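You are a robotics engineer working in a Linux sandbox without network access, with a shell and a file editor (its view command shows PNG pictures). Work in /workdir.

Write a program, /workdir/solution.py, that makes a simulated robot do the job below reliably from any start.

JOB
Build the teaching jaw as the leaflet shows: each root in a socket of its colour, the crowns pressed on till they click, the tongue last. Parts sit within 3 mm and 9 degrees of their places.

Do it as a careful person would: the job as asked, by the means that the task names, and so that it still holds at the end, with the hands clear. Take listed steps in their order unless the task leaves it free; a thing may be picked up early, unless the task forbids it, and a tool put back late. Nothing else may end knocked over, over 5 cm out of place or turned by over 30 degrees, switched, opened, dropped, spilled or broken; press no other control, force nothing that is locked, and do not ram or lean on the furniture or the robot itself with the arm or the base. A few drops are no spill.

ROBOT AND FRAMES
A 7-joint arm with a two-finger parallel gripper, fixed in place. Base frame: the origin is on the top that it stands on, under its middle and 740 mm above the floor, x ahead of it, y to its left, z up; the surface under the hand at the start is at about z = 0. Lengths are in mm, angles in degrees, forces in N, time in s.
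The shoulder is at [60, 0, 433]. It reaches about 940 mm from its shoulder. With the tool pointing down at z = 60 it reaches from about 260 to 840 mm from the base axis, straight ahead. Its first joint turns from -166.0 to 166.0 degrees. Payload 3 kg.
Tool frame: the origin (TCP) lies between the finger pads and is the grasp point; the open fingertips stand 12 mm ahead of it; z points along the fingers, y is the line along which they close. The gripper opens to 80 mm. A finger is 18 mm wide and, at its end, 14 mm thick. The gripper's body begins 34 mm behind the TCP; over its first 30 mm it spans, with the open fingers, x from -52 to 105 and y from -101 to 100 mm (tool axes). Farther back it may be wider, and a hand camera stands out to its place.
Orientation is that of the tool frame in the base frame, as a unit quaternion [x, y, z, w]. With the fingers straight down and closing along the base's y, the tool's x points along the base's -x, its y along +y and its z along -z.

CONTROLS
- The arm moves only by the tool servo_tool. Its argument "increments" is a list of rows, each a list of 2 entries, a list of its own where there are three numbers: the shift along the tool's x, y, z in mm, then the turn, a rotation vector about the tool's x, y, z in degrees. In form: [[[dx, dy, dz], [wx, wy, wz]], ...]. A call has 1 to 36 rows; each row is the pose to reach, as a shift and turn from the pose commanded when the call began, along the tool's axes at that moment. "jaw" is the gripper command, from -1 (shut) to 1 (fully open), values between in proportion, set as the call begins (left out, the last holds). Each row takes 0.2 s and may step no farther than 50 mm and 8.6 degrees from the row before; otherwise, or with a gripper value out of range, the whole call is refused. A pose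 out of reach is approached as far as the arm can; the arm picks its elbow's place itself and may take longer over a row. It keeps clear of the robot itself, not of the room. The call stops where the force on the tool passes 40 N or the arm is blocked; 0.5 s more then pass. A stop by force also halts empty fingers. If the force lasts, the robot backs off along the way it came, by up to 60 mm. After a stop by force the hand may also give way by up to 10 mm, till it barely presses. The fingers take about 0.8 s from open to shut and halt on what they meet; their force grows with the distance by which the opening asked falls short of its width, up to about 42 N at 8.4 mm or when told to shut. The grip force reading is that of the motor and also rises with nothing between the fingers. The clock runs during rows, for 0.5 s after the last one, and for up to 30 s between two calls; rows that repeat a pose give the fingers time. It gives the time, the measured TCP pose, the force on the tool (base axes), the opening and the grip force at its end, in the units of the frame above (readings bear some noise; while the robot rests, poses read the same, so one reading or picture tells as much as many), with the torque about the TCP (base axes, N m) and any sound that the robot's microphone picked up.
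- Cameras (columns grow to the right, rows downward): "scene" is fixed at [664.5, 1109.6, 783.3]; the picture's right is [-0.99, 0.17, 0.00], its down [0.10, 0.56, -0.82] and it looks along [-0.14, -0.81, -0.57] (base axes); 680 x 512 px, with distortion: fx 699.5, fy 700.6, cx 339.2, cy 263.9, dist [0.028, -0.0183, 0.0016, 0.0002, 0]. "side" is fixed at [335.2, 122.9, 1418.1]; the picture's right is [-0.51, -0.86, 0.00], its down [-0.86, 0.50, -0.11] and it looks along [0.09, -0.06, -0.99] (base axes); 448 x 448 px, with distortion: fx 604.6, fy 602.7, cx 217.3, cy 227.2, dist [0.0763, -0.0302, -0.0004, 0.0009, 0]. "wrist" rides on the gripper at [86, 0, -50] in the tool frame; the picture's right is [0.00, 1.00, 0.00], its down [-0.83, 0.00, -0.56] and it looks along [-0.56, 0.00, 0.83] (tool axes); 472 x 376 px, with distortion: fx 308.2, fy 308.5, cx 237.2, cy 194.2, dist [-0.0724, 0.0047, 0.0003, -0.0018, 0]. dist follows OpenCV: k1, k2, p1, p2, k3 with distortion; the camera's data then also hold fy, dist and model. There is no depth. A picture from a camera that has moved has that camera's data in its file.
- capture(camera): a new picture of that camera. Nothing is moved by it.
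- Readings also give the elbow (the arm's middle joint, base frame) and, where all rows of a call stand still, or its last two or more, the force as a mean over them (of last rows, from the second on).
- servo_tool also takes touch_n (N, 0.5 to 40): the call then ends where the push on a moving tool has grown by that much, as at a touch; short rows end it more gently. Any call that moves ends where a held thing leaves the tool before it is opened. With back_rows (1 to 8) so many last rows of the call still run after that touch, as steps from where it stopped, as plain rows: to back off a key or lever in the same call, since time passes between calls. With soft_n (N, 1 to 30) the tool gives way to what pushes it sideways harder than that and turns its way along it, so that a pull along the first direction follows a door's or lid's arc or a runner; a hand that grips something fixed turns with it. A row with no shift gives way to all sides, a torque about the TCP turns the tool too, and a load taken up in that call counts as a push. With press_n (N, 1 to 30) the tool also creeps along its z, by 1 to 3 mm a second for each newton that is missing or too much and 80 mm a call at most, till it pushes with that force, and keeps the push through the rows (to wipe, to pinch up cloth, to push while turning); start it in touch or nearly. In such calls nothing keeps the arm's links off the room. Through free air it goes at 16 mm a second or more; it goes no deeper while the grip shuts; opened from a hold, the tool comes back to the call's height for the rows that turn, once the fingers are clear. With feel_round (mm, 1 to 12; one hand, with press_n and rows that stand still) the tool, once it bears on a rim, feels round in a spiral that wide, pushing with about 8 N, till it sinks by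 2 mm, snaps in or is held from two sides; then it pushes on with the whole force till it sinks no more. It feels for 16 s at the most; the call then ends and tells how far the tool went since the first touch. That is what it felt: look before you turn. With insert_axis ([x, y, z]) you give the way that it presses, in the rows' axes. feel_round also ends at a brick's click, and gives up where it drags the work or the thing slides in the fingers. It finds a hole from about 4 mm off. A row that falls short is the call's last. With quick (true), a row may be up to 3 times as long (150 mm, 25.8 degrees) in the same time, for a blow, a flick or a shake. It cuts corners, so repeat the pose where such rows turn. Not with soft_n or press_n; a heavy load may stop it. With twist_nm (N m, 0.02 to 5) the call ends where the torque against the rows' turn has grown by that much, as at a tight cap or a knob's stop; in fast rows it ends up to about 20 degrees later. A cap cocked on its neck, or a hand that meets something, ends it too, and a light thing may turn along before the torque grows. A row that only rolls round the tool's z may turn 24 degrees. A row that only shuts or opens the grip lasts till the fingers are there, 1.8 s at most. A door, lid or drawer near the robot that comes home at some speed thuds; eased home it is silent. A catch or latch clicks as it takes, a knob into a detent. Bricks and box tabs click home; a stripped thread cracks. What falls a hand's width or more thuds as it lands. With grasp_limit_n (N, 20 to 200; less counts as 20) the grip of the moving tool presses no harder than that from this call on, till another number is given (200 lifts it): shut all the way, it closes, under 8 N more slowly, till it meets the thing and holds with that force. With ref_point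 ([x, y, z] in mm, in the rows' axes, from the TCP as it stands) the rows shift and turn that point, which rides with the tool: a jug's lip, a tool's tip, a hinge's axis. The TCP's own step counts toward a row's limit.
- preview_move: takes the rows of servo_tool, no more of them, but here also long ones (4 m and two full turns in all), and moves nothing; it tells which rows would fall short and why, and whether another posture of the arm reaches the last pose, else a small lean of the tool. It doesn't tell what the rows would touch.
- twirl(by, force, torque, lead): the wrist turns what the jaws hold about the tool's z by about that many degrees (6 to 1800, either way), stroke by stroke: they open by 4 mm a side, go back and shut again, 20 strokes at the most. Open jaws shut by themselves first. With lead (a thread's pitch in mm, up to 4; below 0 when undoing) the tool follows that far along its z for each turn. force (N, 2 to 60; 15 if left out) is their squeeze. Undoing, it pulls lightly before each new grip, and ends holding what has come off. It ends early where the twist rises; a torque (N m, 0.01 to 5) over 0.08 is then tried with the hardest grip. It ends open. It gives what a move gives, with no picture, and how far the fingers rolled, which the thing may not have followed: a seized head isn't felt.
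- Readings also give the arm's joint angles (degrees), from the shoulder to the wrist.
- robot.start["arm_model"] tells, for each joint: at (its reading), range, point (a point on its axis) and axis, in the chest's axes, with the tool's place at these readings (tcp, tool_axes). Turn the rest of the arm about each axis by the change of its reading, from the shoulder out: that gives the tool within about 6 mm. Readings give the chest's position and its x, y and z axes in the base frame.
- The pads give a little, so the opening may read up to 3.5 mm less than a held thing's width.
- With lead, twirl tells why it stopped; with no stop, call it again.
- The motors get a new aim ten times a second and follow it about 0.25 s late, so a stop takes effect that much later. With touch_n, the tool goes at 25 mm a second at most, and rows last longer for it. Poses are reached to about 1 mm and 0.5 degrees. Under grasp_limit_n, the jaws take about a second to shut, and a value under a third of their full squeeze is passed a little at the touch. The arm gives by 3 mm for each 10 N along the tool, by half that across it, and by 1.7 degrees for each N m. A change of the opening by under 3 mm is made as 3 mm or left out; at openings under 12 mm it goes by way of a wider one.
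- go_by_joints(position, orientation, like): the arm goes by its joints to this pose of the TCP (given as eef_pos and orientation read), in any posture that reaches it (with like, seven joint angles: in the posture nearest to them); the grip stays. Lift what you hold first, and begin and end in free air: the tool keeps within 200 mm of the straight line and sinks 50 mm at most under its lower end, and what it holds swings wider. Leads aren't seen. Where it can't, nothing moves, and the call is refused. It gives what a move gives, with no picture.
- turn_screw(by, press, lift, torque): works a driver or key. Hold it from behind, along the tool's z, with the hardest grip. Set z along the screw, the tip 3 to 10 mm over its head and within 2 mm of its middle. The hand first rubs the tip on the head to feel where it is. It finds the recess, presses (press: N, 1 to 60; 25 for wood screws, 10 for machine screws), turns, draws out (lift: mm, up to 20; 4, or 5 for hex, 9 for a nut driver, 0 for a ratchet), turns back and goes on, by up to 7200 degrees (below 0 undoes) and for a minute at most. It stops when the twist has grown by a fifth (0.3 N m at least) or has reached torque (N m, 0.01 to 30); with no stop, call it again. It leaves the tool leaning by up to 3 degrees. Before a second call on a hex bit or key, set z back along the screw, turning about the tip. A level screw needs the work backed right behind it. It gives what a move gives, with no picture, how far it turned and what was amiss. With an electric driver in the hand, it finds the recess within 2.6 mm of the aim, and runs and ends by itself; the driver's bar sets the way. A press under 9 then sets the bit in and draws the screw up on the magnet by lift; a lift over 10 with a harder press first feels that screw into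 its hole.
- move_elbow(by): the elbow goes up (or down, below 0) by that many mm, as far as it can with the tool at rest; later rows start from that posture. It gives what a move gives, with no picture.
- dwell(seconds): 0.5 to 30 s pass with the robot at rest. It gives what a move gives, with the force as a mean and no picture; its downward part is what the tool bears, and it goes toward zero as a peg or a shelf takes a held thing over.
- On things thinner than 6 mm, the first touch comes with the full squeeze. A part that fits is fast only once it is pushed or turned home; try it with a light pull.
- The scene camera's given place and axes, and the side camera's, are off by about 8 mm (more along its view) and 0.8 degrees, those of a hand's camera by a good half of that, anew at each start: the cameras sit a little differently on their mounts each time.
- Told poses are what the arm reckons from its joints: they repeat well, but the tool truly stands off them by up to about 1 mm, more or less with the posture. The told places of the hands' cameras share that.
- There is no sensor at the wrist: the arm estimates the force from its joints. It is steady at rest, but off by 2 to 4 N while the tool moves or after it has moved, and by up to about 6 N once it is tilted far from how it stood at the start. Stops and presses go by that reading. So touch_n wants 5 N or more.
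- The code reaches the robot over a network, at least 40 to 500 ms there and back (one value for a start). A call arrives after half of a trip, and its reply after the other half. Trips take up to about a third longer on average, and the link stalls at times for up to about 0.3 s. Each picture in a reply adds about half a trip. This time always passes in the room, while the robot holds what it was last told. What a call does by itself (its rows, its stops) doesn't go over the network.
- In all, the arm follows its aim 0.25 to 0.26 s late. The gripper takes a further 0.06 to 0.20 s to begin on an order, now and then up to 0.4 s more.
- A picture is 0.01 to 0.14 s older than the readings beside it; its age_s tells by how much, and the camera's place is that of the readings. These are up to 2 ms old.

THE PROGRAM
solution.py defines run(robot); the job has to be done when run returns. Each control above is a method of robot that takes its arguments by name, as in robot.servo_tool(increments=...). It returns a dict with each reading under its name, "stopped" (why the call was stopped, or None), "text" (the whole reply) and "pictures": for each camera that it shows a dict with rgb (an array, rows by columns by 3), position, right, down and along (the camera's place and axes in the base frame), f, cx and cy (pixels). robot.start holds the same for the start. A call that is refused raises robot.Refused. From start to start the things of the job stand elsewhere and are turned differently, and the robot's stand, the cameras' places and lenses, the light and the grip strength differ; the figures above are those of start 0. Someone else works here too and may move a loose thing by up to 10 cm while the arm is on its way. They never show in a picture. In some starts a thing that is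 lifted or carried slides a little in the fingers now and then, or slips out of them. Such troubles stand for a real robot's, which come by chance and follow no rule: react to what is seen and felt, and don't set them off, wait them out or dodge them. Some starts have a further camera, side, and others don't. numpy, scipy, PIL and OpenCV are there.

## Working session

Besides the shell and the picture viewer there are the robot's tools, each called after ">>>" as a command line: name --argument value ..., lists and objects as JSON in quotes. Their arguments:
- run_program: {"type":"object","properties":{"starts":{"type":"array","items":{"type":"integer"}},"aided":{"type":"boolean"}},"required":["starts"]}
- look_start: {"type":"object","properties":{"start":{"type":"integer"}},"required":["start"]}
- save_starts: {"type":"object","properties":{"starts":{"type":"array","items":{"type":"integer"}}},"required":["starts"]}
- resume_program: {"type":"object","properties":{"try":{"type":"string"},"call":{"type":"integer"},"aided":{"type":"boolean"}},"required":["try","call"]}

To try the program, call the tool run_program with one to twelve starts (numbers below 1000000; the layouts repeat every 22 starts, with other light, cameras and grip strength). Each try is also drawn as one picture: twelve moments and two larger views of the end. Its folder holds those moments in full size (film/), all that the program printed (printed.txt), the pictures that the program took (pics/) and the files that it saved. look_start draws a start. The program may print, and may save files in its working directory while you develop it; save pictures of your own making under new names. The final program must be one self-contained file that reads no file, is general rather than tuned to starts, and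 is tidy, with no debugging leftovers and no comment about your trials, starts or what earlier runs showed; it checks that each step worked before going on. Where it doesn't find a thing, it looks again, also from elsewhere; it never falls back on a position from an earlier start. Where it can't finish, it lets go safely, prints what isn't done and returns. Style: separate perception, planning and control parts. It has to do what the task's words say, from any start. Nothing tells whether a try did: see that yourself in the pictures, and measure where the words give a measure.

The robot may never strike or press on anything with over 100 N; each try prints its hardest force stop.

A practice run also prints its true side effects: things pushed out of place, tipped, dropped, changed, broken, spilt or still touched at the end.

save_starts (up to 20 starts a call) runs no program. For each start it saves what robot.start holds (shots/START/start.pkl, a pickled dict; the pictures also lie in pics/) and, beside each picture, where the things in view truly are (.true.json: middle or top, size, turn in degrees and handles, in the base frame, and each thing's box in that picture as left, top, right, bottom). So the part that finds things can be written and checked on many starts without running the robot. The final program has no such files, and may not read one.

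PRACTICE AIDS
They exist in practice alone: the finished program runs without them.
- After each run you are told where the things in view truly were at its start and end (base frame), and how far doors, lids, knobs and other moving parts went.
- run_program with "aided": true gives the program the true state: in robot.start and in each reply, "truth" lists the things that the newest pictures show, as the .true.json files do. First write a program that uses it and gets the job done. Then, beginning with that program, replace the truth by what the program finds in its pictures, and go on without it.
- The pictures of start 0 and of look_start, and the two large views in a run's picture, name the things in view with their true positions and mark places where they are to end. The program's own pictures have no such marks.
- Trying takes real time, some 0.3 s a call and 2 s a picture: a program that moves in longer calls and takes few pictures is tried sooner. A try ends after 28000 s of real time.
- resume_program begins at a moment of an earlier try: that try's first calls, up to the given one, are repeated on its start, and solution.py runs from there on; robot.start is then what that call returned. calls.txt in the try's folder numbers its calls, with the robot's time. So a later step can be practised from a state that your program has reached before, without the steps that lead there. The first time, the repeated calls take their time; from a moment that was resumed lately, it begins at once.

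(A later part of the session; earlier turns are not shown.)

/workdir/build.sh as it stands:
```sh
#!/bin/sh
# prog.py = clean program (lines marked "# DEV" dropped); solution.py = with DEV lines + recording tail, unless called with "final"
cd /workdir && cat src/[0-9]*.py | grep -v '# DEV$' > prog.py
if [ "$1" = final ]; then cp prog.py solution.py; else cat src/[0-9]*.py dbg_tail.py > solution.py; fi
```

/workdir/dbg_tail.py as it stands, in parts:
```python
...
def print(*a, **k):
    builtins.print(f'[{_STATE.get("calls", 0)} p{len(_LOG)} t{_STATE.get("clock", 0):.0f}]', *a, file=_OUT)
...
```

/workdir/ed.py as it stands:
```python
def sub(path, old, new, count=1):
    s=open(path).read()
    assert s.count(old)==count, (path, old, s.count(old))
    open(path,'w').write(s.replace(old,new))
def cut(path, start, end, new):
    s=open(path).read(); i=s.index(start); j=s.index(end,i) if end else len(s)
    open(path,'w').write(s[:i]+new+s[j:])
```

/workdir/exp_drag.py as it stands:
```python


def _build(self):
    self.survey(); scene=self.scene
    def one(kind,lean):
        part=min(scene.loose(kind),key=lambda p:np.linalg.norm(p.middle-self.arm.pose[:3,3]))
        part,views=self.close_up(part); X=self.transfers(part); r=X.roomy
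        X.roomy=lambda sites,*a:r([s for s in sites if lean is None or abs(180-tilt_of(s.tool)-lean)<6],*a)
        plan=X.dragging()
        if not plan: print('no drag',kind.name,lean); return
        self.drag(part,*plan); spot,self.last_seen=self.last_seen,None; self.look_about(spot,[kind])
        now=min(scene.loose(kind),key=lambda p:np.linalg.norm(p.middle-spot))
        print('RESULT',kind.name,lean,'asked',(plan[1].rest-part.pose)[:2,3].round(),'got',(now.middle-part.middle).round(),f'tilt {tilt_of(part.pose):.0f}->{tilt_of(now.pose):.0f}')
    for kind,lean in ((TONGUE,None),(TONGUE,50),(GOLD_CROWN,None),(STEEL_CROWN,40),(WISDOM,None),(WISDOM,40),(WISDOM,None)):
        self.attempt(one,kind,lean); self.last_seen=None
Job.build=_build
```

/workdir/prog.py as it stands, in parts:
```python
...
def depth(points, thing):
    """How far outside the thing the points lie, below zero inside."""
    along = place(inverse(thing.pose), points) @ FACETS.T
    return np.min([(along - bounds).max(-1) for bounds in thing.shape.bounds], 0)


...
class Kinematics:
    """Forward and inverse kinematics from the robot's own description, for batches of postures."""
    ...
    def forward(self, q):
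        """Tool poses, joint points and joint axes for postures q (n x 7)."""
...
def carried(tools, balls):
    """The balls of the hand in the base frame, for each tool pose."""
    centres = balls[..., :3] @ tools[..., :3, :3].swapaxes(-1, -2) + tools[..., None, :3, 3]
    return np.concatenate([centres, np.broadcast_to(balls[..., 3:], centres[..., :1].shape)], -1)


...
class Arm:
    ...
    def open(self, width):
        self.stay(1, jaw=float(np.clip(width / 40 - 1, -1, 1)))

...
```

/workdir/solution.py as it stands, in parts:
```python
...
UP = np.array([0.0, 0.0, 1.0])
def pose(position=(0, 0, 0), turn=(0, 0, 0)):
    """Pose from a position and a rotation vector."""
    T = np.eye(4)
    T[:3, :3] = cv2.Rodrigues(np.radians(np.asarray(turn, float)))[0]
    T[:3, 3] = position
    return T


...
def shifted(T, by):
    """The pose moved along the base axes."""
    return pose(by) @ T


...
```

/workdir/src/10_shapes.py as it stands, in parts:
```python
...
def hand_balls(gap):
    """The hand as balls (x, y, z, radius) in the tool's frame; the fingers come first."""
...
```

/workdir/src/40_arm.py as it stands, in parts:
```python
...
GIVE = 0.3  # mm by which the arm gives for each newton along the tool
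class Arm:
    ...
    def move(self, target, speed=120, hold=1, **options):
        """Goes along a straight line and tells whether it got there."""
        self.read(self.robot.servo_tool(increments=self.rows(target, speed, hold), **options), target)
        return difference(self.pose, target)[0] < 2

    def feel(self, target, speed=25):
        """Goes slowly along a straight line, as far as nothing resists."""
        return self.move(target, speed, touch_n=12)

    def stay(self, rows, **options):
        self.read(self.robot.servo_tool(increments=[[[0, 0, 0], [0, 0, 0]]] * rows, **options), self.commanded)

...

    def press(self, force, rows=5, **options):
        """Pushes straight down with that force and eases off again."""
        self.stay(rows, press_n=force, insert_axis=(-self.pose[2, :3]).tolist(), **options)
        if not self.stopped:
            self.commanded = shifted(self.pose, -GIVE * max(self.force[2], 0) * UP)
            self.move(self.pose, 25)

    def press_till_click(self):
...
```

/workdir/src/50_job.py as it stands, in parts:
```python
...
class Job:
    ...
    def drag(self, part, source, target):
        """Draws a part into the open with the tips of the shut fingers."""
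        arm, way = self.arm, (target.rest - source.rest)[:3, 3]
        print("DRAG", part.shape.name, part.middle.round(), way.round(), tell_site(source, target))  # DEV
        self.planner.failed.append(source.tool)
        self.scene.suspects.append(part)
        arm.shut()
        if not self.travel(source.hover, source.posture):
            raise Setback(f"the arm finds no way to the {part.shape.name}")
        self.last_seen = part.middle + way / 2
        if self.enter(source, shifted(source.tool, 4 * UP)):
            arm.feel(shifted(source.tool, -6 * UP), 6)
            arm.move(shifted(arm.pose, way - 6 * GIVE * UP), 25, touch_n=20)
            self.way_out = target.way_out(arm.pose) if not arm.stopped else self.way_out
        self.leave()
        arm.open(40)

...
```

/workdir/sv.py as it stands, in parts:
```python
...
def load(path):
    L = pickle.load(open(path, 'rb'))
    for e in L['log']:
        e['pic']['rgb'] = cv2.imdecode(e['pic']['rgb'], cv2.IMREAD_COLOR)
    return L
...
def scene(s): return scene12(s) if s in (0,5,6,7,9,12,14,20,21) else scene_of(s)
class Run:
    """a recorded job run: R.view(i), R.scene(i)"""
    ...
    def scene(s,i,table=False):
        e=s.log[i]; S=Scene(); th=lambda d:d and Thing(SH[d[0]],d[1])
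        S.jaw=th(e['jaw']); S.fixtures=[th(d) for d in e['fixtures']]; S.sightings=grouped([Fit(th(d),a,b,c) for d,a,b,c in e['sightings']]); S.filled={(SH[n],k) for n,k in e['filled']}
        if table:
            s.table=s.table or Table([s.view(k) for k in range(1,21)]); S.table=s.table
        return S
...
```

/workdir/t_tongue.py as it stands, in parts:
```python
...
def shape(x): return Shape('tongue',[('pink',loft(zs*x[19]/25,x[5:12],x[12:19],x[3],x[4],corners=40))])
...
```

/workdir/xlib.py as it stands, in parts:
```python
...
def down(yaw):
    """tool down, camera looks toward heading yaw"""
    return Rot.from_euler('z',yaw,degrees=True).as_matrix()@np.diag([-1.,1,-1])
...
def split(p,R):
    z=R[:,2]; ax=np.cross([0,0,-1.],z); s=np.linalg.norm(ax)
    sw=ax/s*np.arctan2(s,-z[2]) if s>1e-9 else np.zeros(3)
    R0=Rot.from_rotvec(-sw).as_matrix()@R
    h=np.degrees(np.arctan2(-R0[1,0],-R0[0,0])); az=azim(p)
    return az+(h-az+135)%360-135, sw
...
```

```bash
cd /workdir && sed -n '61,70p;85,95p;111,119p;136,148p' runs/016_start25/calls2.txt | cut -c1-260; ls runs/016_start25 runs/016_start25/film | head -40
```

```text
101 go_by_joints [ 250.4 -183.5  119.2] {} -> t258.7 [250.6, -183.3, 119.1] F[-0.8, -1.0, -0.6] gap40.2 gf0.0 - None q[3.7, 16.8, -38.3, 165.1, -47.5, 20.0, -197.1]
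103 go_by_joints [333.7 164.  107.8] {} -> t274.5 [334.3, 164.5, 107.7] F[-0.7, -0.3, 0.0] gap40.2 gf0.0 - None q[28.0, 18.5, 2.3, 156.8, -2.7, 20.7, -177.0]
105 go_by_joints [388.6  97.5 123.1] {} -> t278.1 [388.9, 97.7, 123.2] F[0.2, 0.9, -0.6] gap40.2 gf0.0 - None q[-46.8, 27.8, 48.0, 156.4, 10.4, 19.0, -129.9]
106 go_by_joints [328.6  97.5  98.1] {} -> t279.4 [328.9, 97.0, 97.7] F[0.3, -1.3, 2.4] gap40.2 gf0.1 - None q[-46.5, 31.5, 45.2, 164.5, 8.8, 8.0, -131.8]
108 go_by_joints [329.9 122.1 135.1] {} -> t282.4 [330.6, 122.0, 135.8] F[-1.1, -0.6, 0.1] gap40.2 gf0.1 - None q[-15.1, 13.6, 32.2, 160.3, 9.1, 27.7, -66.7]
109 go_by_joints [318.  155.  113.6] {} -> t285.0 [318.0, 155.6, 113.5] F[0.3, -1.0, -0.4] gap40.2 gf0.1 - None q[28.9, 16.4, 1.7, 158.4, -0.9, 24.2, 1.7]
111 servo_tool [[0, 0, 0], [0, 0, 0]] {'jaw': -1, 'grasp_limit_n': 36} -> t311.2 [318.2, 155.4, 113.4] F[0.5, -0.8, -0.4] gap1.1 gf0.0 - None q[28.8, 16.5, 1.8, 158.4, -0.9, 24.2, 1.6]
112 go_by_joints [295.8 142.7 118.8] {} -> t312.6 [295.9, 142.7, 119.3] F[-0.7, -1.1, -0.4] gap1.1 gf0.1 - None q[29.5, 12.5, 1.1, 168.4, -1.6, 9.1, 2.3]
113 servo_tool [[0.7, 0.0, -3.7], [-0.0, 0.0, -0.0]] {} -> t313.5 [295.8, 142.9, 121.8] F[-0.9, -0.7, -1.3] gap1.1 gf0.1 - None q[29.4, 11.7, 1.3, 168.6, -1.5, 9.9, 2.2]
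114 servo_tool [[-15.3, 0.0, 86.3], [-0.1, -0.1, -0.0]] {'touch_n': 12} -> t318.1 [296.0, 143.2, 35.1] F[-0.3, 0.0, 2.7] gap1.1 gf0.1 - None q[31.0, 34.5, -0.3, 160.7, -2.0, -5.1, 2.8]
136 servo_tool [[0, 0, 0], [0, 0, 0]] {'jaw': -1, 'grasp_limit_n': 36} -> t382.8 [689.6, 97.1, 107.7] F[-1.0, -1.7, -1.0] gap0.0 gf33.1 - None q[35.8, 49.9, -25.8, 101.6, 6.9, 36.5, 102.0]
137 go_by_joints [688.8  58.9 122.4] {} -> t388.3 [689.2, 59.7, 121.9] F[-1.0, -0.4, 0.4] gap0.0 gf33.6 - None q[57.5, 59.1, -47.0, 113.1, -3.7, 17.4, -87.6]
138 servo_tool [[2.9, 0.3, -3.1], [0.0, -0.0, 0.0]] {} -> t389.3 [689.1, 59.0, 127.1] F[-0.5, -0.4, -0.1] gap0.0 gf33.8 - None q[57.7, 58.4, -47.3, 113.5, -3.9, 17.6, -87.7]
139 servo_tool [[-56.8, 0.1, 67.6], [0.0, -0.0, -0.0]] {'touch_n': 12} -> t393.9 [689.5, 58.1, 37.8] F[-1.5, -0.6, 0.9] gap0.0 gf33.4 - None q[53.6, 70.3, -42.6, 105.9, -0.9, 14.3, -84.2]
140 servo_tool [[-6.6, 0.1, 7.2], [0.0, -0.0, -0.0]] {'touch_n': 12} -> t396.4 [689.4, 58.8, 36.2] F[-1.5, -0.6, 2.2] gap0.0 gf33.1 stopped in row 8: the force on the tool changed by as much as was asked; th None q[53.5, 70.5, -42.5, 105.6, -1.0, 14.3, -83.9]
141 servo_tool [[-42.3, -44.9, -33.1], [0.0, 0.0, 0.0]] {'touch_n': 20} -> t400.4 [701.2, 127.2, 33.8] F[-0.5, -1.8, 0.6] gap0.0 gf33.2 - None q[56.1, 72.0, -41.4, 97.7, -1.3, 22.8, -80.3]
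142 servo_tool [[19.3, 0.0, -23.0], [0.0, 0.0, 0.0]] {} -> t401.9 [701.0, 127.3, 63.9] F[-0.4, -0.8, -0.6] gap0.0 gf33.5 - None q[57.2, 67.8, -42.5, 100.8, -2.4, 23.5, -81.3]
143 servo_tool [[37.3, 0.2, -44.1], [-0.1, 0.0, 0.0]] {} -> t403.7 [700.7, 126.9, 121.4] F[-0.6, 0.1, -0.6] gap0.0 gf33.4 - None q[60.2, 60.9, -45.7, 105.5, -2.8, 25.6, -84.4]
144 servo_tool [[0, 0, 0], [0, 0, 0]] {'jaw': 0.0} -> t405.1 [700.8, 127.0, 121.3] F[-0.7, 0.2, -0.5] gap40.0 gf0.1 - None q[60.2, 60.9, -45.7, 105.5, -2.8, 25.6, -84.4]
145 go_by_joints [673.9  77.8 133.4] {} -> t407.2 [674.6, 77.7, 133.2] F[-1.3, -0.2, -0.6] gap40.0 gf0.0 - None q[32.4, 42.9, -22.9, 108.4, -4.9, 34.1, -83.9]
146 go_by_joints [695.3  55.5 152.1] {} -> t409.0 [696.3, 55.0, 152.7] F[-0.2, -0.6, -1.0] gap40.0 gf0.0 - None q[4.2, 38.9, 0.8, 106.1, -1.4, 34.9, -84.1]
169 servo_tool [[0.2, 0.1, 88.2], [-0.0, 0.1, 0.1]] {'touch_n': 12} -> t477.9 [628.7, 49.8, 59.0] F[0.7, -0.6, 2.3] gap0.0 gf32.6 - None q[6.5, 44.2, -1.2, 116.7, 2.3, 19.2, 78.8]
170 servo_tool [[-0.0, -0.4, 9.7], [-0.0, 0.0, -0.1]] {'touch_n': 12} -> t480.5 [628.9, 49.8, 57.3] F[-0.1, 0.0, 3.0] gap0.0 gf33.1 stopped in row 9: the force on the tool changed by as much as was asked; th None q[6.6, 44.5, -1.3, 116.5, 2.4, 19.1, 78.7]
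171 servo_tool [[-24.9, -24.6, 1.9], [0.0, 0.0, 0.0]] {'touch_n': 20} -> t483.1 [610.9, 20.0, 55.1] F[1.0, 0.5, 0.9] gap0.0 gf33.1 - None q[3.6, 43.1, -1.2, 120.5, 2.5, 16.4, 75.7]
172 servo_tool [[-0.1, -0.0, -30.0], [0.0, 0.0, 0.0]] {} -> t484.7 [611.1, 19.1, 85.1] F[-0.3, -0.2, 0.4] gap0.0 gf33.4 - None q[3.8, 38.6, -1.5, 122.6, 2.6, 18.9, 75.5]
173 servo_tool [[0.5, -0.2, -57.9], [-0.1, -0.1, 0.0]] {} -> t486.5 [611.1, 19.8, 143.0] F[0.0, 0.4, 0.1] gap0.0 gf33.7 - None q[4.6, 30.0, -2.3, 125.6, 2.5, 24.5, 75.7]
174 servo_tool [[0, 0, 0], [0, 0, 0]] {'jaw': 0.0} -> t487.9 [611.2, 19.8, 142.9] F[0.0, 0.6, 0.0] gap40.0 gf0.1 - None q[4.6, 30.0, -2.3, 125.6, 2.5, 24.5, 75.7]
175 go_by_joints [600.5  66.5 154.2] {} -> t489.4 [601.3, 66.1, 154.5] F[-0.7, 0.6, -0.3] gap40.0 gf0.1 - None q[7.6, 27.7, -0.6, 127.3, 1.1, 25.0, 66.2]
177 go_by_joints [546.9  34.3 138.9] {} -> t492.2 [547.5, 34.1, 139.0] F[0.1, -0.1, 1.1] gap40.0 gf0.1 - None q[7.4, 25.6, -3.9, 146.1, -4.7, -7.5, 8.9]
179 go_by_joints [583.  -28.2 138.9] {} -> t495.5 [583.4, -28.5, 139.3] F[0.1, 0.4, 0.6] gap40.0 gf0.0 - None q[-38.4, 32.2, 30.1, 134.7, -2.6, 12.0, -70.5]
201 go_by_joints [620.5  20.7 152.1] {} -> t569.1 [621.4, 20.8, 152.6] F[-0.9, 0.1, 0.9] gap40.4 gf0.1 - None q[1.5, 29.7, 0.6, 123.8, -0.9, 26.4, -57.3]
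203 go_by_joints [576.6  89.  136.8] {} -> t572.9 [576.7, 89.0, 136.5] F[-0.4, -1.0, 0.9] gap40.4 gf0.1 - None q[38.7, 31.3, -24.1, 137.6, 6.2, 2.8, 42.9]
205 go_by_joints [639.1 125.1 136.8] {} -> t575.8 [639.0, 124.4, 136.4] F[-0.9, -0.6, 0.4] gap40.4 gf0.2 - None q[42.2, 41.1, -27.4, 113.1, 5.0, 34.8, 105.7]
207 go_by_joints [721.3 100.4 119.2] {} -> t584.4 [721.7, 99.3, 119.4] F[-0.7, 0.2, -0.1] gap40.4 gf0.0 - None q[12.4, 64.1, -2.3, 61.2, -6.6, 81.2, -196.6]
209 go_by_joints [698.1  85.6  98.1] {} -> t600.8 [699.0, 85.2, 98.8] F[-0.8, -1.0, -0.3] gap40.4 gf0.0 - None q[11.8, 60.5, -2.4, 71.5, -7.3, 74.5, -196.3]
211 go_by_joints [685.9  68.7 218.3] {} -> t603.6 [686.8, 68.6, 218.5] F[-0.6, 0.0, 0.2] gap40.4 gf0.2 - None q[9.9, 36.3, -3.1, 96.4, -2.5, 60.5, -142.0]
212 go_by_joints [650.4  46.  114.8] {} -> t606.0 [651.2, 45.6, 115.3] F[-1.1, -1.1, 1.4] gap40.4 gf0.1 - None q[3.7, 38.3, 0.7, 115.5, -1.0, 26.1, -84.7]
214 go_by_joints [620.9  98.3 139.9] {} -> t607.7 [620.9, 98.6, 139.5] F[-0.2, -0.9, 0.4] gap40.4 gf0.0 - None q[8.8, 32.4, 1.1, 121.7, -1.7, 25.7, -78.7]
215 go_by_joints [595.3  58.   98.1] {} -> t610.6 [596.0, 58.1, 98.3] F[1.1, -0.6, 1.0] gap40.4 gf0.1 - None q[10.1, 40.2, -1.2, 137.3, 8.1, -25.0, 1.3]
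217 servo_tool [[0, 0, 0], [0, 0, 0]] {'jaw': -1, 'grasp_limit_n': 36} -> t627.4 [596.1, 58.1, 98.2] F[1.1, -0.5, 1.0] gap0.0 gf33.6 - None q[10.1, 40.2, -1.2, 137.2, 8.1, -25.0, 1.2]
218 go_by_joints [643.9  46.6 125.8] {} -> t629.6 [644.3, 46.4, 126.5] F[-0.4, 0.1, -0.7] gap0.0 gf33.1 - None q[4.6, 36.0, -0.1, 117.5, 0.0, 26.5, 19.7]
219 servo_tool [[0.2, 0.0, -3.7], [0.0, 0.0, -0.0]] {} -> t630.6 [643.9, 46.6, 129.8] F[-0.5, 0.2, -1.7] gap0.0 gf33.4 - None q[4.6, 35.5, -0.1, 117.7, 0.0, 26.7, 19.6]
220 servo_tool [[0.0, -0.0, 88.2], [0.0, 0.0, -0.0]] {'touch_n': 12} -> t635.2 [644.3, 46.4, 41.4] F[-0.4, 0.4, 1.9] gap0.0 gf32.9 - None q[4.7, 48.2, -0.1, 112.1, 0.2, 19.6, 19.6]
runs/016_start25:
calls.txt
calls2.txt
film
film.png
log.pkl
out.txt
pics
printed.txt
solution.py

runs/016_start25/film:
00_0s.png
01_12s.png
02_40s.png
03_58s.png
04_92s.png
05_168s.png
06_222s.png
07_275s.png
08_383s.png
09_450s.png
10_584s.png
11_680s.png
```

```bash
cd /workdir && cat > /tmp/a.py <<'E'
import pickle,numpy as np
d=pickle.load(open('runs/016_start25/log.pkl','rb'))
for i,e in enumerate(d['log']):
    t=e.get('truth')
    if not t: continue
    if isinstance(t,dict): t=t.get('things',t)
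    for x in t:
        if 'molar stump' in str(x.get('name','')) and 'pre' not in x['name']:
            print(i,e['number'],e['clock'],x.get('name'),{k:v for k,v in x.items() if k in('middle','top','turn')})
E
python3 /tmp/a.py | head -50; cat sv.py | head -80
```

```text
0 1 0.0 model molar stump {}
1 4 4.8 model molar stump {}
2 6 7.3 model molar stump {}
3 8 10.1 model molar stump {}
4 10 12.2 model molar stump {}
5 12 14.9 model molar stump {}
6 14 18.1 model molar stump {}
7 16 22.6 model molar stump {}
8 18 27.2 model molar stump {}
9 20 30.8 model molar stump {}
10 22 33.0 model molar stump {}
11 24 35.4 model molar stump {}
12 26 37.6 model molar stump {}
13 28 39.9 model molar stump {}
14 30 43.9 model molar stump {}
15 32 47.4 model molar stump {}
16 34 50.3 model molar stump {}
17 36 53.4 model molar stump {}
18 38 55.5 model molar stump {}
19 40 58.4 model molar stump {}
20 42 62.5 model molar stump {}
21 44 73.2 model molar stump {}
22 46 75.4 model molar stump {}
23 48 77.5 model molar stump {}
24 50 80.5 model molar stump {}
25 52 86.7 model molar stump {}
26 54 92.2 model molar stump {}
27 56 125.5 model molar stump {}
28 58 128.7 model molar stump {}
29 60 131.3 model molar stump {}
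30 71 178.3 model molar stump {}
31 73 181.1 model molar stump {}
32 75 185.1 model molar stump {}
33 77 191.2 model molar stump {}
34 79 202.8 model molar stump {}
35 82 209.6 model molar stump {}
36 84 212.0 model molar stump {}
37 96 247.0 model molar stump {}
38 98 252.5 model molar stump {}
39 100 255.4 model molar stump {}
40 102 258.7 model molar stump {}
41 104 274.5 model molar stump {}
42 107 279.4 model molar stump {}
43 110 285.0 model molar stump {}
44 121 329.0 model molar stump {}
45 123 334.5 model molar stump {}
46 125 337.3 model molar stump {}
47 127 339.6 model molar stump {}
48 129 360.4 model molar stump {}
49 132 366.3 model molar stump {}
"""offline helpers for survey logs"""
import pickle, glob, sys, time
from prog import *
import prog, tl
np.set_printoptions(suppress=True, precision=2, linewidth=160)
def load(path):
    L = pickle.load(open(path, 'rb'))
    for e in L['log']:
        e['pic']['rgb'] = cv2.imdecode(e['pic']['rgb'], cv2.IMREAD_COLOR)
    return L
def survey_log(s): return load(f'/workdir/runs/{"010" if s <= 10 else "011"}_start{s}/log.pkl')
def tool_of(e):
    T = pose(e['eef_pos']); T[:3, :3] = Rotation.from_quat(e['orientation']).as_matrix(); return T
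def views_of(L):
    cam = Camera(L['start']['pictures']['wrist'])
    V = []
    for e in L['log']:
        if e['name'] != 'wrist': continue
        v = View(cam, e['pic'], tool_of(e), e['gap'])
        v.rgb = cv2.remap(e['pic']['rgb'], *cam.maps, cv2.INTER_CUBIC, borderMode=cv2.BORDER_REPLICATE)
        V.append(v)
    return V
def truths(L):
    T = {}
    for src in [L['start'].get('truth')] + [e['truth'] for e in L['log']]:
        if not src: continue
        for t in (src['things'] if isinstance(src, dict) else src):
            T.setdefault((t['name'], tuple(np.round(np.array(t['centre']) / 5))), t)
    return list(T.values())
def mosaic(imgs, cols):
    h = max(i.shape[0] for i in imgs); w = max(i.shape[1] for i in imgs)
    rows = -(-len(imgs) // cols); M = np.zeros((rows * h, cols * w, 3), np.uint8)
    for k, i in enumerate(imgs):
        M[k // cols * h:k // cols * h + i.shape[0], k % cols * w:k % cols * w + i.shape[1]] = i
    return M
def save(name, rgb): cv2.imwrite('/workdir/v/' + name + '.png', np.ascontiguousarray(rgb[..., ::-1]))
def overlay(v, things, zoom=3, centre=None, size=None, others=(), step=1.5, gain=1.0, col=(0,255,255)):
    img = (v.rgb.astype(np.float32) * gain).clip(0, 255).astype(np.uint8)
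    if centre is None: x0 = y0 = 0; w, h = img.shape[1::-1]
    else:
        c = v.project(np.asarray(centre, float)); w = h = size
        x0, y0 = int(c[0] - w / 2), int(c[1] - h / 2)
    M = np.array([[zoom, 0, -x0 * zoom + (zoom - 1) / 2], [0, zoom, -y0 * zoom + (zoom - 1) / 2]], float)
    out = cv2.warpAffine(img, M, (int(w * zoom), int(h * zoom)), flags=cv2.INTER_CUBIC)
    for t in things:
        if not v.faces(t): continue
        p, n, k = outline(v, t, others, step)
        for q in v.project(p) @ M[:, :2].T + M[:, 2]:
            x, y = int(round(q[0])), int(round(q[1]))
            if 0 <= x < out.shape[1] and 0 <= y < out.shape[0]: out[y, x] = col
    return out
def old_views(run, he, names=None):
    S = [s for s in pickle.load(open(f'/workdir/runs/{run}/shots.pkl', 'rb')) if names is None or s['name'] in names]
    cam = Camera(S[0]['pic']); cam.correction = pose(he[:3], he[3:]); V = []
    for s in S:
        v = View(cam, s['pic'], None, s['gap']); v.name = s['name']
        v.rgb = cv2.remap(s['pic']['rgb'], *cam.maps, cv2.INTER_CUBIC, borderMode=cv2.BORDER_REPLICATE); V.append(v)
    return V
HE0, HE16 = [4.04,4.56,-5.1,.34,-.16,.58], [2.71,-2.39,-1.7,.06,.21,.37]
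J0, J16 = flat(425.77,57.65,0,-134.56), flat(290.38,289.52,0,-89.86)
SH={s.name:s for s in (STAND,JAW,LEAFLET,TRAY,GLOVE_BOX,JAR,*KINDS)}
def scene_of(s):
    L=survey_log(s); V=views_of(L); V[0].camera.balance(V); fx,c=pickle.load(open('/workdir/fix.pkl','rb'))[s]; V[0].camera.correction=c
    for v in V: v.settle()
    return L,V,[Thing(SH[n],T) for n,T in fx]

def scene12(s):
    L=load(f'/workdir/runs/012_start{s}/log.pkl'); V=views_of(L); V[0].camera.balance(V[:-6]); fx,c=pickle.load(open(f'/workdir/v/fix12_{s}.pkl','rb')); V[0].camera.correction=c
    for v in V: v.settle()
    return L,V,[Thing(SH[n],T) for n,T in fx]
def scene(s): return scene12(s) if s in (0,5,6,7,9,12,14,20,21) else scene_of(s)
class Run:
    """a recorded job run: R.view(i), R.scene(i)"""
    def __init__(s,name):
        s.L=pickle.load(open(f'/workdir/runs/{name}/log.pkl','rb')); s.log=s.L['log']; s.cam=Camera(s.L['start']['pictures']['wrist'])
        for e in s.log[:40]:
            if e['name']=='wrist': View(s.cam,dict(e['pic'],rgb=np.zeros((376,472,3),np.uint8)),tool_of(e),e['gap'])
        s.cam.correction=s.log[-1]['correction']; s.cam.cast=s.log[-1]['cast']; s.table=None
    def view(s,i):
        e=s.log[i]; p=dict(e['pic'],rgb=cv2.imdecode(e['pic']['rgb'],cv2.IMREAD_COLOR))
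```

```bash
cd /workdir && cat > /tmp/a.py <<'E'
import pickle,numpy as np
d=pickle.load(open('runs/016_start25/log.pkl','rb'))
last=None
for i,e in enumerate(d['log']):
    t=e.get('truth')
    if not t: continue
    if isinstance(t,dict): t=t.get('things',t)
    for x in t:
        if x['name']=='model molar stump':
            c=tuple(np.round(x['centre']))
            if c!=last: print(i,e['number'],e['clock'],c)
            last=c
E
python3 /tmp/a.py | head -50; grep -E '^(6[1-9]|8[5-9]|9[0-4]|10[2-9]|11[0-9]|120) ' runs/016_start25/calls2.txt | cut -c1-200 | grep -v go_by
```

```text
0 1 0.0 (np.float64(232.0), np.float64(134.0), np.float64(20.0))
44 121 329.0 (np.float64(224.0), np.float64(184.0), np.float64(12.0))
61 servo_tool [[0, 0, 0], [0, 0, 0]] {'jaw': -1, 'grasp_limit_n': 36} -> t157.7 [207.2, -200.8, 97.9] F[-1.0, -0.9, -0.7] gap0.0 gf33.4 - None q[-22.6, 19.9, -22.8, 163.4, -33.8, 21.7, -191.3]
63 servo_tool [[-2.0, 0.2, -3.3], [-0.1, -0.0, 0.1]] {} -> t160.9 [150.3, -199.0, 131.6] F[1.5, -0.5, -0.4] gap0.0 gf33.6 - None q[-61.9, 9.5, -2.5, 166.0, -3.1, 34.5, -181.7]
64 servo_tool [[43.9, 0.3, 76.0], [-0.0, 0.0, 0.1]] {'touch_n': 12} -> t165.4 [149.6, -199.1, 44.4] F[1.3, -1.2, 1.2] gap0.0 gf33.1 - None q[-62.1, 31.3, -2.1, 159.1, -3.4, 19.7, -180.5]
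65 servo_tool [[5.1, -0.1, 8.7], [0.0, 0.1, -0.1]] {'touch_n': 12} -> t168.1 [149.6, -199.2, 38.4] F[0.7, -1.1, 3.3] gap0.0 gf33.2 stopped in row 9: the force on the tool changed by as much as was ask
66 servo_tool [[61.4, -0.3, -33.6], [0.0, 0.0, 0.0]] {'touch_n': 20} -> t172.0 [185.0, -259.8, 37.2] F[0.0, -0.1, 0.5] gap0.0 gf33.3 - None q[-63.0, 34.5, -0.7, 147.5, -3.3, 28.3, -180.0]
67 servo_tool [[-15.1, 0.1, -25.9], [0.0, 0.0, 0.0]] {} -> t173.6 [185.0, -259.9, 66.5] F[0.6, 0.2, -0.9] gap0.0 gf32.5 - None q[-63.3, 28.5, -0.4, 149.9, -3.3, 31.7, -180.1]
68 servo_tool [[-29.4, 0.1, -50.6], [0.0, 0.0, 0.0]] {} -> t175.4 [184.5, -259.4, 125.4] F[0.9, -0.2, -0.2] gap0.0 gf33.1 - None q[-63.6, 16.4, 0.0, 153.8, -3.3, 39.9, -180.6]
69 servo_tool [[0, 0, 0], [0, 0, 0]] {'jaw': 0.0} -> t176.8 [184.5, -259.5, 125.3] F[0.4, -0.1, -0.4] gap40.0 gf0.1 - None q[-63.6, 16.4, 0.0, 153.8, -3.3, 39.9, -180.6]
85 servo_tool [[0, 0, 0], [0, 0, 0]] {'jaw': -1, 'grasp_limit_n': 36} -> t221.7 [178.9, -248.7, 97.9] F[1.0, 0.2, -0.3] gap0.1 gf0.0 - None q[-63.9, 20.5, -0.1, 155.9, -3.4, 31.4, -180.8]
88 servo_tool [[3.3, 0.0, -2.4], [0.1, 0.1, 0.0]] {} -> t228.7 [154.2, -202.9, 131.8] F[0.8, 0.3, -0.7] gap0.1 gf0.1 - None q[-20.3, 22.3, -28.3, 154.4, -7.4, 53.5, -14.2]
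89 servo_tool [[-67.2, 0.2, 56.7], [-0.1, -0.0, -0.1]] {'touch_n': 12} -> t233.3 [153.9, -202.2, 44.3] F[0.4, -0.8, 0.8] gap0.1 gf0.1 - None q[-25.7, 40.6, -20.2, 147.5, -0.4, 42.4, -16.7]
90 servo_tool [[-7.8, -0.1, 6.6], [-0.0, -0.1, -0.0]] {'touch_n': 12} -> t235.9 [153.4, -201.9, 38.2] F[-0.4, -0.3, 1.4] gap0.1 gf0.1 stopped in row 9: the force on the tool changed by as much as was 
91 servo_tool [[-40.2, -35.0, -45.4], [0.0, 0.0, 0.0]] {'touch_n': 20} -> t239.9 [188.8, -262.9, 36.5] F[-1.3, 0.6, 1.0] gap0.1 gf0.0 - None q[-28.2, 44.9, -20.6, 135.3, -0.8, 50.1, -18.7]
92 servo_tool [[23.1, -0.1, -19.2], [0.0, 0.0, 0.0]] {} -> t241.5 [188.2, -262.0, 66.2] F[-0.2, -0.1, -0.9] gap0.1 gf0.1 - None q[-26.8, 39.6, -22.5, 138.0, -2.3, 52.6, -18.6]
93 servo_tool [[44.3, -0.4, -37.7], [0.0, 0.0, 0.0]] {} -> t243.3 [188.6, -263.8, 125.2] F[-0.3, 0.1, -1.0] gap0.1 gf0.0 - None q[-24.1, 29.2, -26.5, 141.8, -6.0, 59.0, -17.8]
94 servo_tool [[0, 0, 0], [0, 0, 0]] {'jaw': 0.0} -> t244.7 [188.6, -263.7, 125.0] F[0.4, 0.1, -0.5] gap40.2 gf0.0 - None q[-24.2, 29.1, -26.4, 141.9, -5.9, 58.8, -18.0]
111 servo_tool [[0, 0, 0], [0, 0, 0]] {'jaw': -1, 'grasp_limit_n': 36} -> t311.2 [318.2, 155.4, 113.4] F[0.5, -0.8, -0.4] gap1.1 gf0.0 - None q[28.8, 16.5, 1.8, 158.4, -0.9, 24.2, 1.6]
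113 servo_tool [[0.7, 0.0, -3.7], [-0.0, 0.0, -0.0]] {} -> t313.5 [295.8, 142.9, 121.8] F[-0.9, -0.7, -1.3] gap1.1 gf0.1 - None q[29.4, 11.7, 1.3, 168.6, -1.5, 9.9, 2.2]
114 servo_tool [[-15.3, 0.0, 86.3], [-0.1, -0.1, -0.0]] {'touch_n': 12} -> t318.1 [296.0, 143.2, 35.1] F[-0.3, 0.0, 2.7] gap1.1 gf0.1 - None q[31.0, 34.5, -0.3, 160.7, -2.0, -5.1, 2.8]
115 servo_tool [[-1.6, -0.1, 10.0], [-0.1, -0.1, -0.0]] {'touch_n': 12} -> t320.1 [296.6, 142.6, 32.4] F[0.0, -0.4, 3.4] gap1.1 gf0.1 stopped in row 6: the force on the tool changed by as much as was 
116 servo_tool [[-22.4, 26.8, -2.2], [0.0, 0.0, 0.0]] {'touch_n': 20} -> t322.7 [301.8, 177.0, 30.9] F[-0.5, -0.7, 0.1] gap0.0 gf33.4 - None q[33.1, 35.5, 1.9, 156.9, -0.5, -2.5, 5.3]
117 servo_tool [[5.3, 0.0, -29.5], [0.0, 0.0, 0.0]] {} -> t324.1 [302.2, 176.8, 60.5] F[-1.9, -0.2, 0.3] gap0.0 gf33.5 - None q[32.5, 28.5, 2.4, 160.0, -0.5, 1.4, 5.3]
118 servo_tool [[10.5, 0.4, -57.3], [-0.2, -0.0, -0.0]] {} -> t325.9 [301.5, 176.7, 118.6] F[-0.5, -0.2, -1.1] gap0.0 gf33.2 - None q[30.5, 14.1, 4.7, 164.6, 0.3, 11.2, 4.9]
119 servo_tool [[0, 0, 0], [0, 0, 0]] {'jaw': 0.0} -> t327.3 [301.5, 176.7, 118.5] F[-0.5, -0.2, -1.4] gap40.0 gf0.0 - None q[30.5, 14.1, 4.7, 164.6, 0.3, 11.2, 4.9]
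```

```bash
cd /workdir && ./build.sh && sed -n 80,140p sv.py; cat src/30_kin.py; cat runs/016_start25/printed.txt | head; grep -E '^(109|11[0-9]|120|121)\b' runs/016_start25/calls.txt | cut -c1-250
```

```text
        e=s.log[i]; p=dict(e['pic'],rgb=cv2.imdecode(e['pic']['rgb'],cv2.IMREAD_COLOR))
        cam=s.cam if e['name']=='wrist' else Camera(p)
        v=View(cam,p,*((tool_of(e),e['gap']) if e['name']=='wrist' else ())); v.rgb=cv2.remap(p['rgb'],*cam.maps,cv2.INTER_CUBIC,borderMode=cv2.BORDER_REPLICATE); return v
    def scene(s,i,table=False):
        e=s.log[i]; S=Scene(); th=lambda d:d and Thing(SH[d[0]],d[1])
        S.jaw=th(e['jaw']); S.fixtures=[th(d) for d in e['fixtures']]; S.sightings=grouped([Fit(th(d),a,b,c) for d,a,b,c in e['sightings']]); S.filled={(SH[n],k) for n,k in e['filled']}
        if table:
            s.table=s.table or Table([s.view(k) for k in range(1,21)]); S.table=s.table
        return S
    def held(s,i):
        d=s.log[i]['held']; return d and Thing(SH[d[0]],tool_of(s.log[i])@d[1])
    def truth(s,i):
        tr=s.log[i]['truth']; return (tr['things'] if isinstance(tr,dict) else tr) or []

def grouped(fits):
    spots={}
    for found in sorted(fits, key=lambda found: -found.score):
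        first = next((thing for thing in spots if overlap(thing, found.thing)), found.thing)
        spots.setdefault(first, {}).setdefault(found.thing.shape, found)
    return list(spots.values())
def allfits(S): return [f for r in S.sightings for f in r.values()]
def tell(f): return f'{f.thing.shape.name} {f.thing.middle.round()} tilt{tilt_of(f.thing.pose):.0f} yaw{yaw_of(f.thing.pose):.0f} s{f.support:.2f} p{f.paint:.2f} n{f.count} ={f.score:.2f}'
# ======================================================================================
# Planning: kinematics
# ======================================================================================

class Kinematics:
    """Forward and inverse kinematics from the robot's own description, for batches of postures."""

    def __init__(self, start):
        model = start["arm_model"]
        chest = np.eye(4)
        chest[:3, :3] = np.transpose(start["chest axes"])
        chest[:3, 3] = start["chest position"]
        self.home = np.array(model["at"], float)
        self.low, self.high = np.transpose(model["range"])
        self.points = place(chest, model["point"])
        self.axes = unit(np.array(model["axis"]) @ chest[:3, :3].T)
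        self.tool = np.eye(4)
        self.tool[:3, :3] = Rotation.from_matrix(chest[:3, :3] @ np.transpose(model["tool_axes"])).as_matrix()
        self.tool[:3, 3] = place(chest, model["tcp"])
        self.shoulder = self.points[1]
        self.length = np.linalg.norm(np.diff(self.points[[1, 3, 5]], axis=0), axis=1).sum()
        self.wrist = place(inverse(self.tool), self.points[5])
        self.cross = np.array([np.cross(np.eye(3), axis) for axis in self.axes])

    def forward(self, q):
        """Tool poses, joint points and joint axes for postures q (n x 7)."""
        angle = np.radians(np.atleast_2d(q) - self.home)
        R, t = np.tile(np.eye(3), (len(angle), 1, 1)), np.zeros((len(angle), 3))
        points, axes = [], []
        for a, point, axis, K in zip(angle.T[:, :, None, None], self.points, self.axes, self.cross):
            points.append(R @ point + t)
            axes.append(R @ axis)
            R = R @ (np.eye(3) + np.sin(a) * K + (1 - np.cos(a)) * (K @ K))
            t = points[-1] - R @ point
        T = np.tile(np.eye(4), (len(angle), 1, 1))
        T[:, :3, :3], T[:, :3, 3] = R @ self.tool[:3, :3], R @ self.tool[:3, 3] + t
        return T, np.stack(points, 1), np.stack(axes, 1)

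    def spare(self, tools):
        """By how much the arm is longer than it must be for these tool poses; the wrist circles the tool's axis."""
        x, y, z = np.einsum("ni,nij->jn", self.shoulder - tools[:, :3, 3], tools[:, :3, :3])
        return self.length - np.hypot(np.hypot(x, y) - np.hypot(*self.wrist[:2]), z - self.wrist[2])

    def solve(self, targets, seeds, rounds=45):
        """Postures near the seeds that reach the targets, and which of them do."""
        low, high = self.low + 2, self.high - 2
        q = np.clip(seeds, low, high)
        for k in range(rounds + 1):
            T, points, axes = self.forward(q)
            turn = Rotation.from_matrix(targets[:, :3, :3] @ T[:, :3, :3].transpose(0, 2, 1)).as_rotvec()
            error = np.c_[targets[:, :3, 3] - T[:, :3, 3], 200 * turn]
            size = np.linalg.norm(error, axis=1)
            if k == rounds or size.max() < 0.05:
                break
            J = np.concatenate([np.cross(axes, T[:, None, :3, 3] - points), 200 * axes], 2)
            freedom = np.clip(np.minimum(q - low, high - q) / 12, 0.02, 1)[:, :, None]
            damping = (20 + 6 * size)[:, None, None] * np.eye(6)
            step = (freedom * J) @ np.linalg.solve(J.transpose(0, 2, 1) @ (freedom * J) + damping, error[..., None])
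            step = np.degrees(step[..., 0])
            q = np.clip(q + step / np.maximum(1, np.abs(step).max(1, keepdims=True) / 15), low, high)
        return q, size < 0.6

    def postures(self, targets):
        """Several postures for each target (n x m x 7), elbow up or swung aside, and which are valid."""
        targets = np.asarray(targets)
        offset = targets[:, :3, 3] - self.shoulder
        azimuth = np.degrees(np.arctan2(offset[:, 1], offset[:, 0]))
        heading = np.degrees(np.arctan2(targets[:, 0, 1], targets[:, 1, 1]))
        stretch = np.clip((np.hypot(offset[:, 0], offset[:, 1]) - 300) / 500, 0, 1)
        middle = (self.low[6] + self.high[6]) / 2
        seeds = []
        for swing, twist in ((0, 0), (35, 0), (-35, 0), (0, 70), (0, -70)):
            roll = middle + wrap(azimuth + heading + twist - middle)
            seeds.append(np.c_[azimuth - swing * 0.7, 15 + 45 * stretch, swing + 0 * roll, 155 - 85 * stretch,
                               twist + 0 * roll, 15 + 35 * stretch, roll])
        seeds = np.stack(seeds, 1)
        q, valid = self.solve(np.repeat(targets, seeds.shape[1], 0), seeds.reshape(-1, 7))
        return q.reshape(seeds.shape), valid.reshape(seeds.shape[:2])

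    def strain(self, q):
        """How awkward postures are: near a joint's end, or with the elbow or forearm twisted."""
        room = np.minimum(q - self.low, self.high - q)
        return (np.clip(1 - room / 15, 0, 1) ** 2).sum(-1) + (np.abs(q[..., 2]) + 0.7 * np.abs(q[..., 4])) / 100


cpu 306 filled 0 [('SETBACK', 0), ('JAM', 0), ('NOT HOME', 0), ('THUMB', 0), ('survey', 1)]
109 285.0 s go_by_joints
110 285.3 s capture
111 311.2 s servo_tool
112 312.6 s go_by_joints
113 313.5 s servo_tool
114 318.1 s servo_tool
115 320.1 s servo_tool
116 322.7 s servo_tool
117 324.1 s servo_tool
118 325.9 s servo_tool
119 327.3 s servo_tool
120 329.0 s go_by_joints
121 329.3 s capture
```

```bash
cd /workdir && cat > /tmp/a.py <<'E'
from sv import *
R=Run('016_start25'); S=R.scene(43); K=Kinematics(R.L['start'])
st=[p for p in S.parts if p.shape.name=='molar stump'][0]; print(st.middle, st.shape.half)
import re
for l in open('runs/016_start25/calls2.txt'):
    n=int(l.split()[0])
    if 108<=n<=120 and ' q[' in l:
        q=np.array(eval(l.split(' q')[-1])); T=K.forward(q)[0][0]
        b=carried(T,hand_balls(0)); d=depth(b[:,:3],st)-b[:,3]
        print(n,T[:3,3].round(),d.min().round(1),d.argmin(),b[d.argmin()].round(), T[:3,0].round(2))
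E
OMP_NUM_THREADS=1 PYTHONPATH=. python3 /tmp/a.py; grep -n "def hand_balls" -A32 src/10_shapes.py
```

```text
168:def hand_balls(gap):
169-    """The hand as balls (x, y, z, radius) in the tool's frame; the fingers come first."""
170-    def balls(radius, x, y, z):
171-        points = block(x, y, z)
172-        return np.c_[points, np.full(len(points), radius)]
173-
174-    finger = np.vstack([balls(0.5, [-8.5, 8.5], [0.5, 13.5], [11.5]),
175-                        balls(2, [-7, -2.3, 2.3, 7], [2, 7, 12], [10, 5, 0]),
176-                        balls(4, [-5, 0, 5], [4, 12], [-6, -12]), balls(6, [-4, 4], [7, 18], [-20, -28])])
177-    finger[:, 1] += gap / 2
178-    return np.vstack([finger, finger * (1, -1, 1, 1),
179-                      balls(10, [-11, 11], np.linspace(-91, 91, 17), [-44]),
180-                      balls(26, [0], np.linspace(-76, 76, 7), [-62, -85]),
181-                      balls(7, [-46, -36], [-11, 0, 11], [-48, -60, -72]),
182-                      balls(18, [91], [-7, 7], [-58]), balls(14, [60], [0], [-78]),
183-                      balls(50, [0], [0], [-125, -165]), balls(58, [0], [0], [-205, -245])])
184-
185-
186-FINGER_BALLS = int((hand_balls(0)[:, 2] > -30).sum())
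187-Traceback (most recent call last):
  File "/tmp/a.py", line 1, in <module>
    from sv import *
  File "/workdir/sv.py", line 3, in <module>
    from prog import *
  File "/workdir/prog.py", line 11, in <module>
    import cv2
ModuleNotFoundError: No module named 'cv2'
```

```bash
cd /workdir && echo $PYTHONPATH; cp /tmp/a.py t_tmp.py; OMP_NUM_THREADS=1 python3 t_tmp.py
```

```text
[232.84 133.61  19.25] [13.76 12.86 19.25]
108 [331. 122. 136.] 109.0 3 [312. 118. 130.   0.] [-0.25 -0.97  0.  ]
109 [318. 155. 114.] 88.7 2 [308. 150. 105.   0.] [-0.82 -0.47  0.33]
111 [318. 155. 113.] 88.0 2 [307. 150. 105.   0.] [-0.82 -0.47  0.33]
112 [296. 143. 119.] 75.1 2 [287. 138. 109.   0.] [-0.85 -0.49  0.17]
113 [296. 143. 122.] 76.3 2 [286. 138. 112.   0.] [-0.85 -0.49  0.18]
114 [296. 144.  35.] 34.8 3 [280. 150.  25.   0.] [-0.85 -0.49  0.18]
115 [297. 143.  32.] 35.7 3 [282. 149.  23.   0.] [-0.85 -0.49  0.18]
116 [302. 178.  31.] 47.0 186 [237. 132. 104.  18.] [-0.85 -0.49  0.17]
117 [302. 177.  61.] 55.6 97 [300. 162.  52.   2.] [-0.85 -0.49  0.17]
118 [302. 177. 119.] 91.1 63 [300. 160. 109.   0.] [-0.85 -0.49  0.17]
119 [302. 177. 119.] 91.1 63 [300. 160. 109.   0.] [-0.85 -0.49  0.17]
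120 [312. 167. 157.] 119.4 63 [308. 149. 149.   0.] [-0.82 -0.47  0.33]
```

```bash
cd /workdir && python3 - <<'E'
from ed import *
sub('src/50_job.py','''            arm.feel(shifted(source.tool, -6 * UP), 6)
            arm.move(shifted(arm.pose, way - 6 * GIVE * UP), 25, touch_n=20)
''','''            arm.feel(shifted(source.tool, -6 * UP), 6)
            arm.wipe(way, 10)
''')
sub('src/40_arm.py','''    def press(self, force, rows=5, **options):
        """Pushes straight down with that force and eases off again."""
        self.stay(rows, press_n=force, insert_axis=(-self.pose[2, :3]).tolist(), **options)
        if not self.stopped:
            self.commanded = shifted(self.pose, -GIVE * max(self.force[2], 0) * UP)
            self.move(self.pose, 25)
''','''    def bearing(self, force):
        """The options that make a call push straight down with that force."""
        return dict(press_n=force, insert_axis=(-self.pose[2, :3]).tolist())

    def ease_off(self):
        if not self.stopped:
            self.commanded = shifted(self.pose, -GIVE * max(self.force[2], 0) * UP)
            self.move(self.pose, 25)

    def press(self, force, rows=5, **options):
        self.stay(rows, **self.bearing(force), **options)
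        self.ease_off()

    def wipe(self, way, force):
        """Goes sideways while it pushes down."""
        self.stay(3, **self.bearing(force))
        self.move(shifted(self.commanded, way), 25, **self.bearing(force))
        self.ease_off()
''')
E
sed -i 's/for kind,lean in .*/for kind,lean in ((TONGUE,None),(TONGUE,50),(GOLD_CROWN,None),(STEEL_CROWN,40)):/' exp_drag.py; ./build.sh; cat exp_drag.py >> solution.py
```

```text
(no output)
```

>>> run_program --starts '[25]' --aided true

```text
start 25: the program ran to its end; ended at 452 s after 166 calls; force stops 1, the hardest at 52 N; side effects: none; picture: runs/017_start25/film.png
truly, at the start (base frame, mm): teaching jaw middle [423.0, 7.0, 22.0], turned -132.0 degrees; model incisor middle [229.0, -90.0, 29.0], turned -34.0 degrees; model incisor middle [291.0, -258.0, 25.0], turned 25.0 degrees; model canine middle [781.0, 175.0, 27.0], turned -90.0 degrees; model premolar middle [737.0, 87.0, 25.0], turned 52.0 degrees; model premolar middle [234.0, 44.0, 25.0], turned 28.0 degrees; model molar stump middle [232.0, 134.0, 20.0], turned -139.0 degrees; model molar middle [375.0, -196.0, 24.0], turned -15.0 degrees; model wisdom tooth middle [692.0, 229.0, 23.0], turned -69.0 degrees; model incisor middle [193.0, -130.0, 29.0], turned 48.0 degrees; model incisor middle [232.0, -30.0, 25.0], turned -178.0 degrees; model canine middle [114.0, -314.0, 27.0], turned 177.0 degrees; model premolar middle [564.0, 332.0, 25.0], turned 43.0 degrees; model premolar stump middle [369.0, -354.0, 20.0], turned -169.0 degrees; model molar middle [363.0, 268.0, 24.0], turned 73.0 degrees; model implant middle [387.0, 207.0, 20.0], turned 37.0 degrees
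truly, at the end (base frame, mm): teaching jaw middle [423.0, 7.0, 22.0], turned -132.0 degrees; model incisor middle [229.0, -90.0, 29.0], turned -34.0 degrees; model incisor middle [291.0, -258.0, 25.0], turned 25.0 degrees; model canine middle [781.0, 175.0, 27.0], turned -90.0 degrees; model premolar middle [737.0, 87.0, 25.0], turned 52.0 degrees; model premolar middle [234.0, 44.0, 25.0], turned 28.0 degrees; model molar stump middle [232.0, 134.0, 20.0], turned -139.0 degrees; model molar middle [375.0, -196.0, 24.0], turned -15.0 degrees; model wisdom tooth middle [692.0, 229.0, 23.0], turned -69.0 degrees; model incisor middle [193.0, -130.0, 29.0], turned 48.0 degrees; model incisor middle [232.0, -30.0, 25.0], turned -178.0 degrees; model canine middle [114.0, -314.0, 27.0], turned 177.0 degrees; model premolar middle [564.0, 332.0, 25.0], turned 43.0 degrees; model premolar stump middle [369.0, -354.0, 20.0], turned -169.0 degrees; model molar middle [363.0, 268.0, 24.0], turned 73.0 degrees; model implant middle [387.0, 207.0, 20.0], turned 37.0 degrees
cpu 212 filled 0 [('SETBACK', 0), ('JAM', 0), ('NOT HOME', 0), ('THUMB', 0), ('survey', 1)]
```

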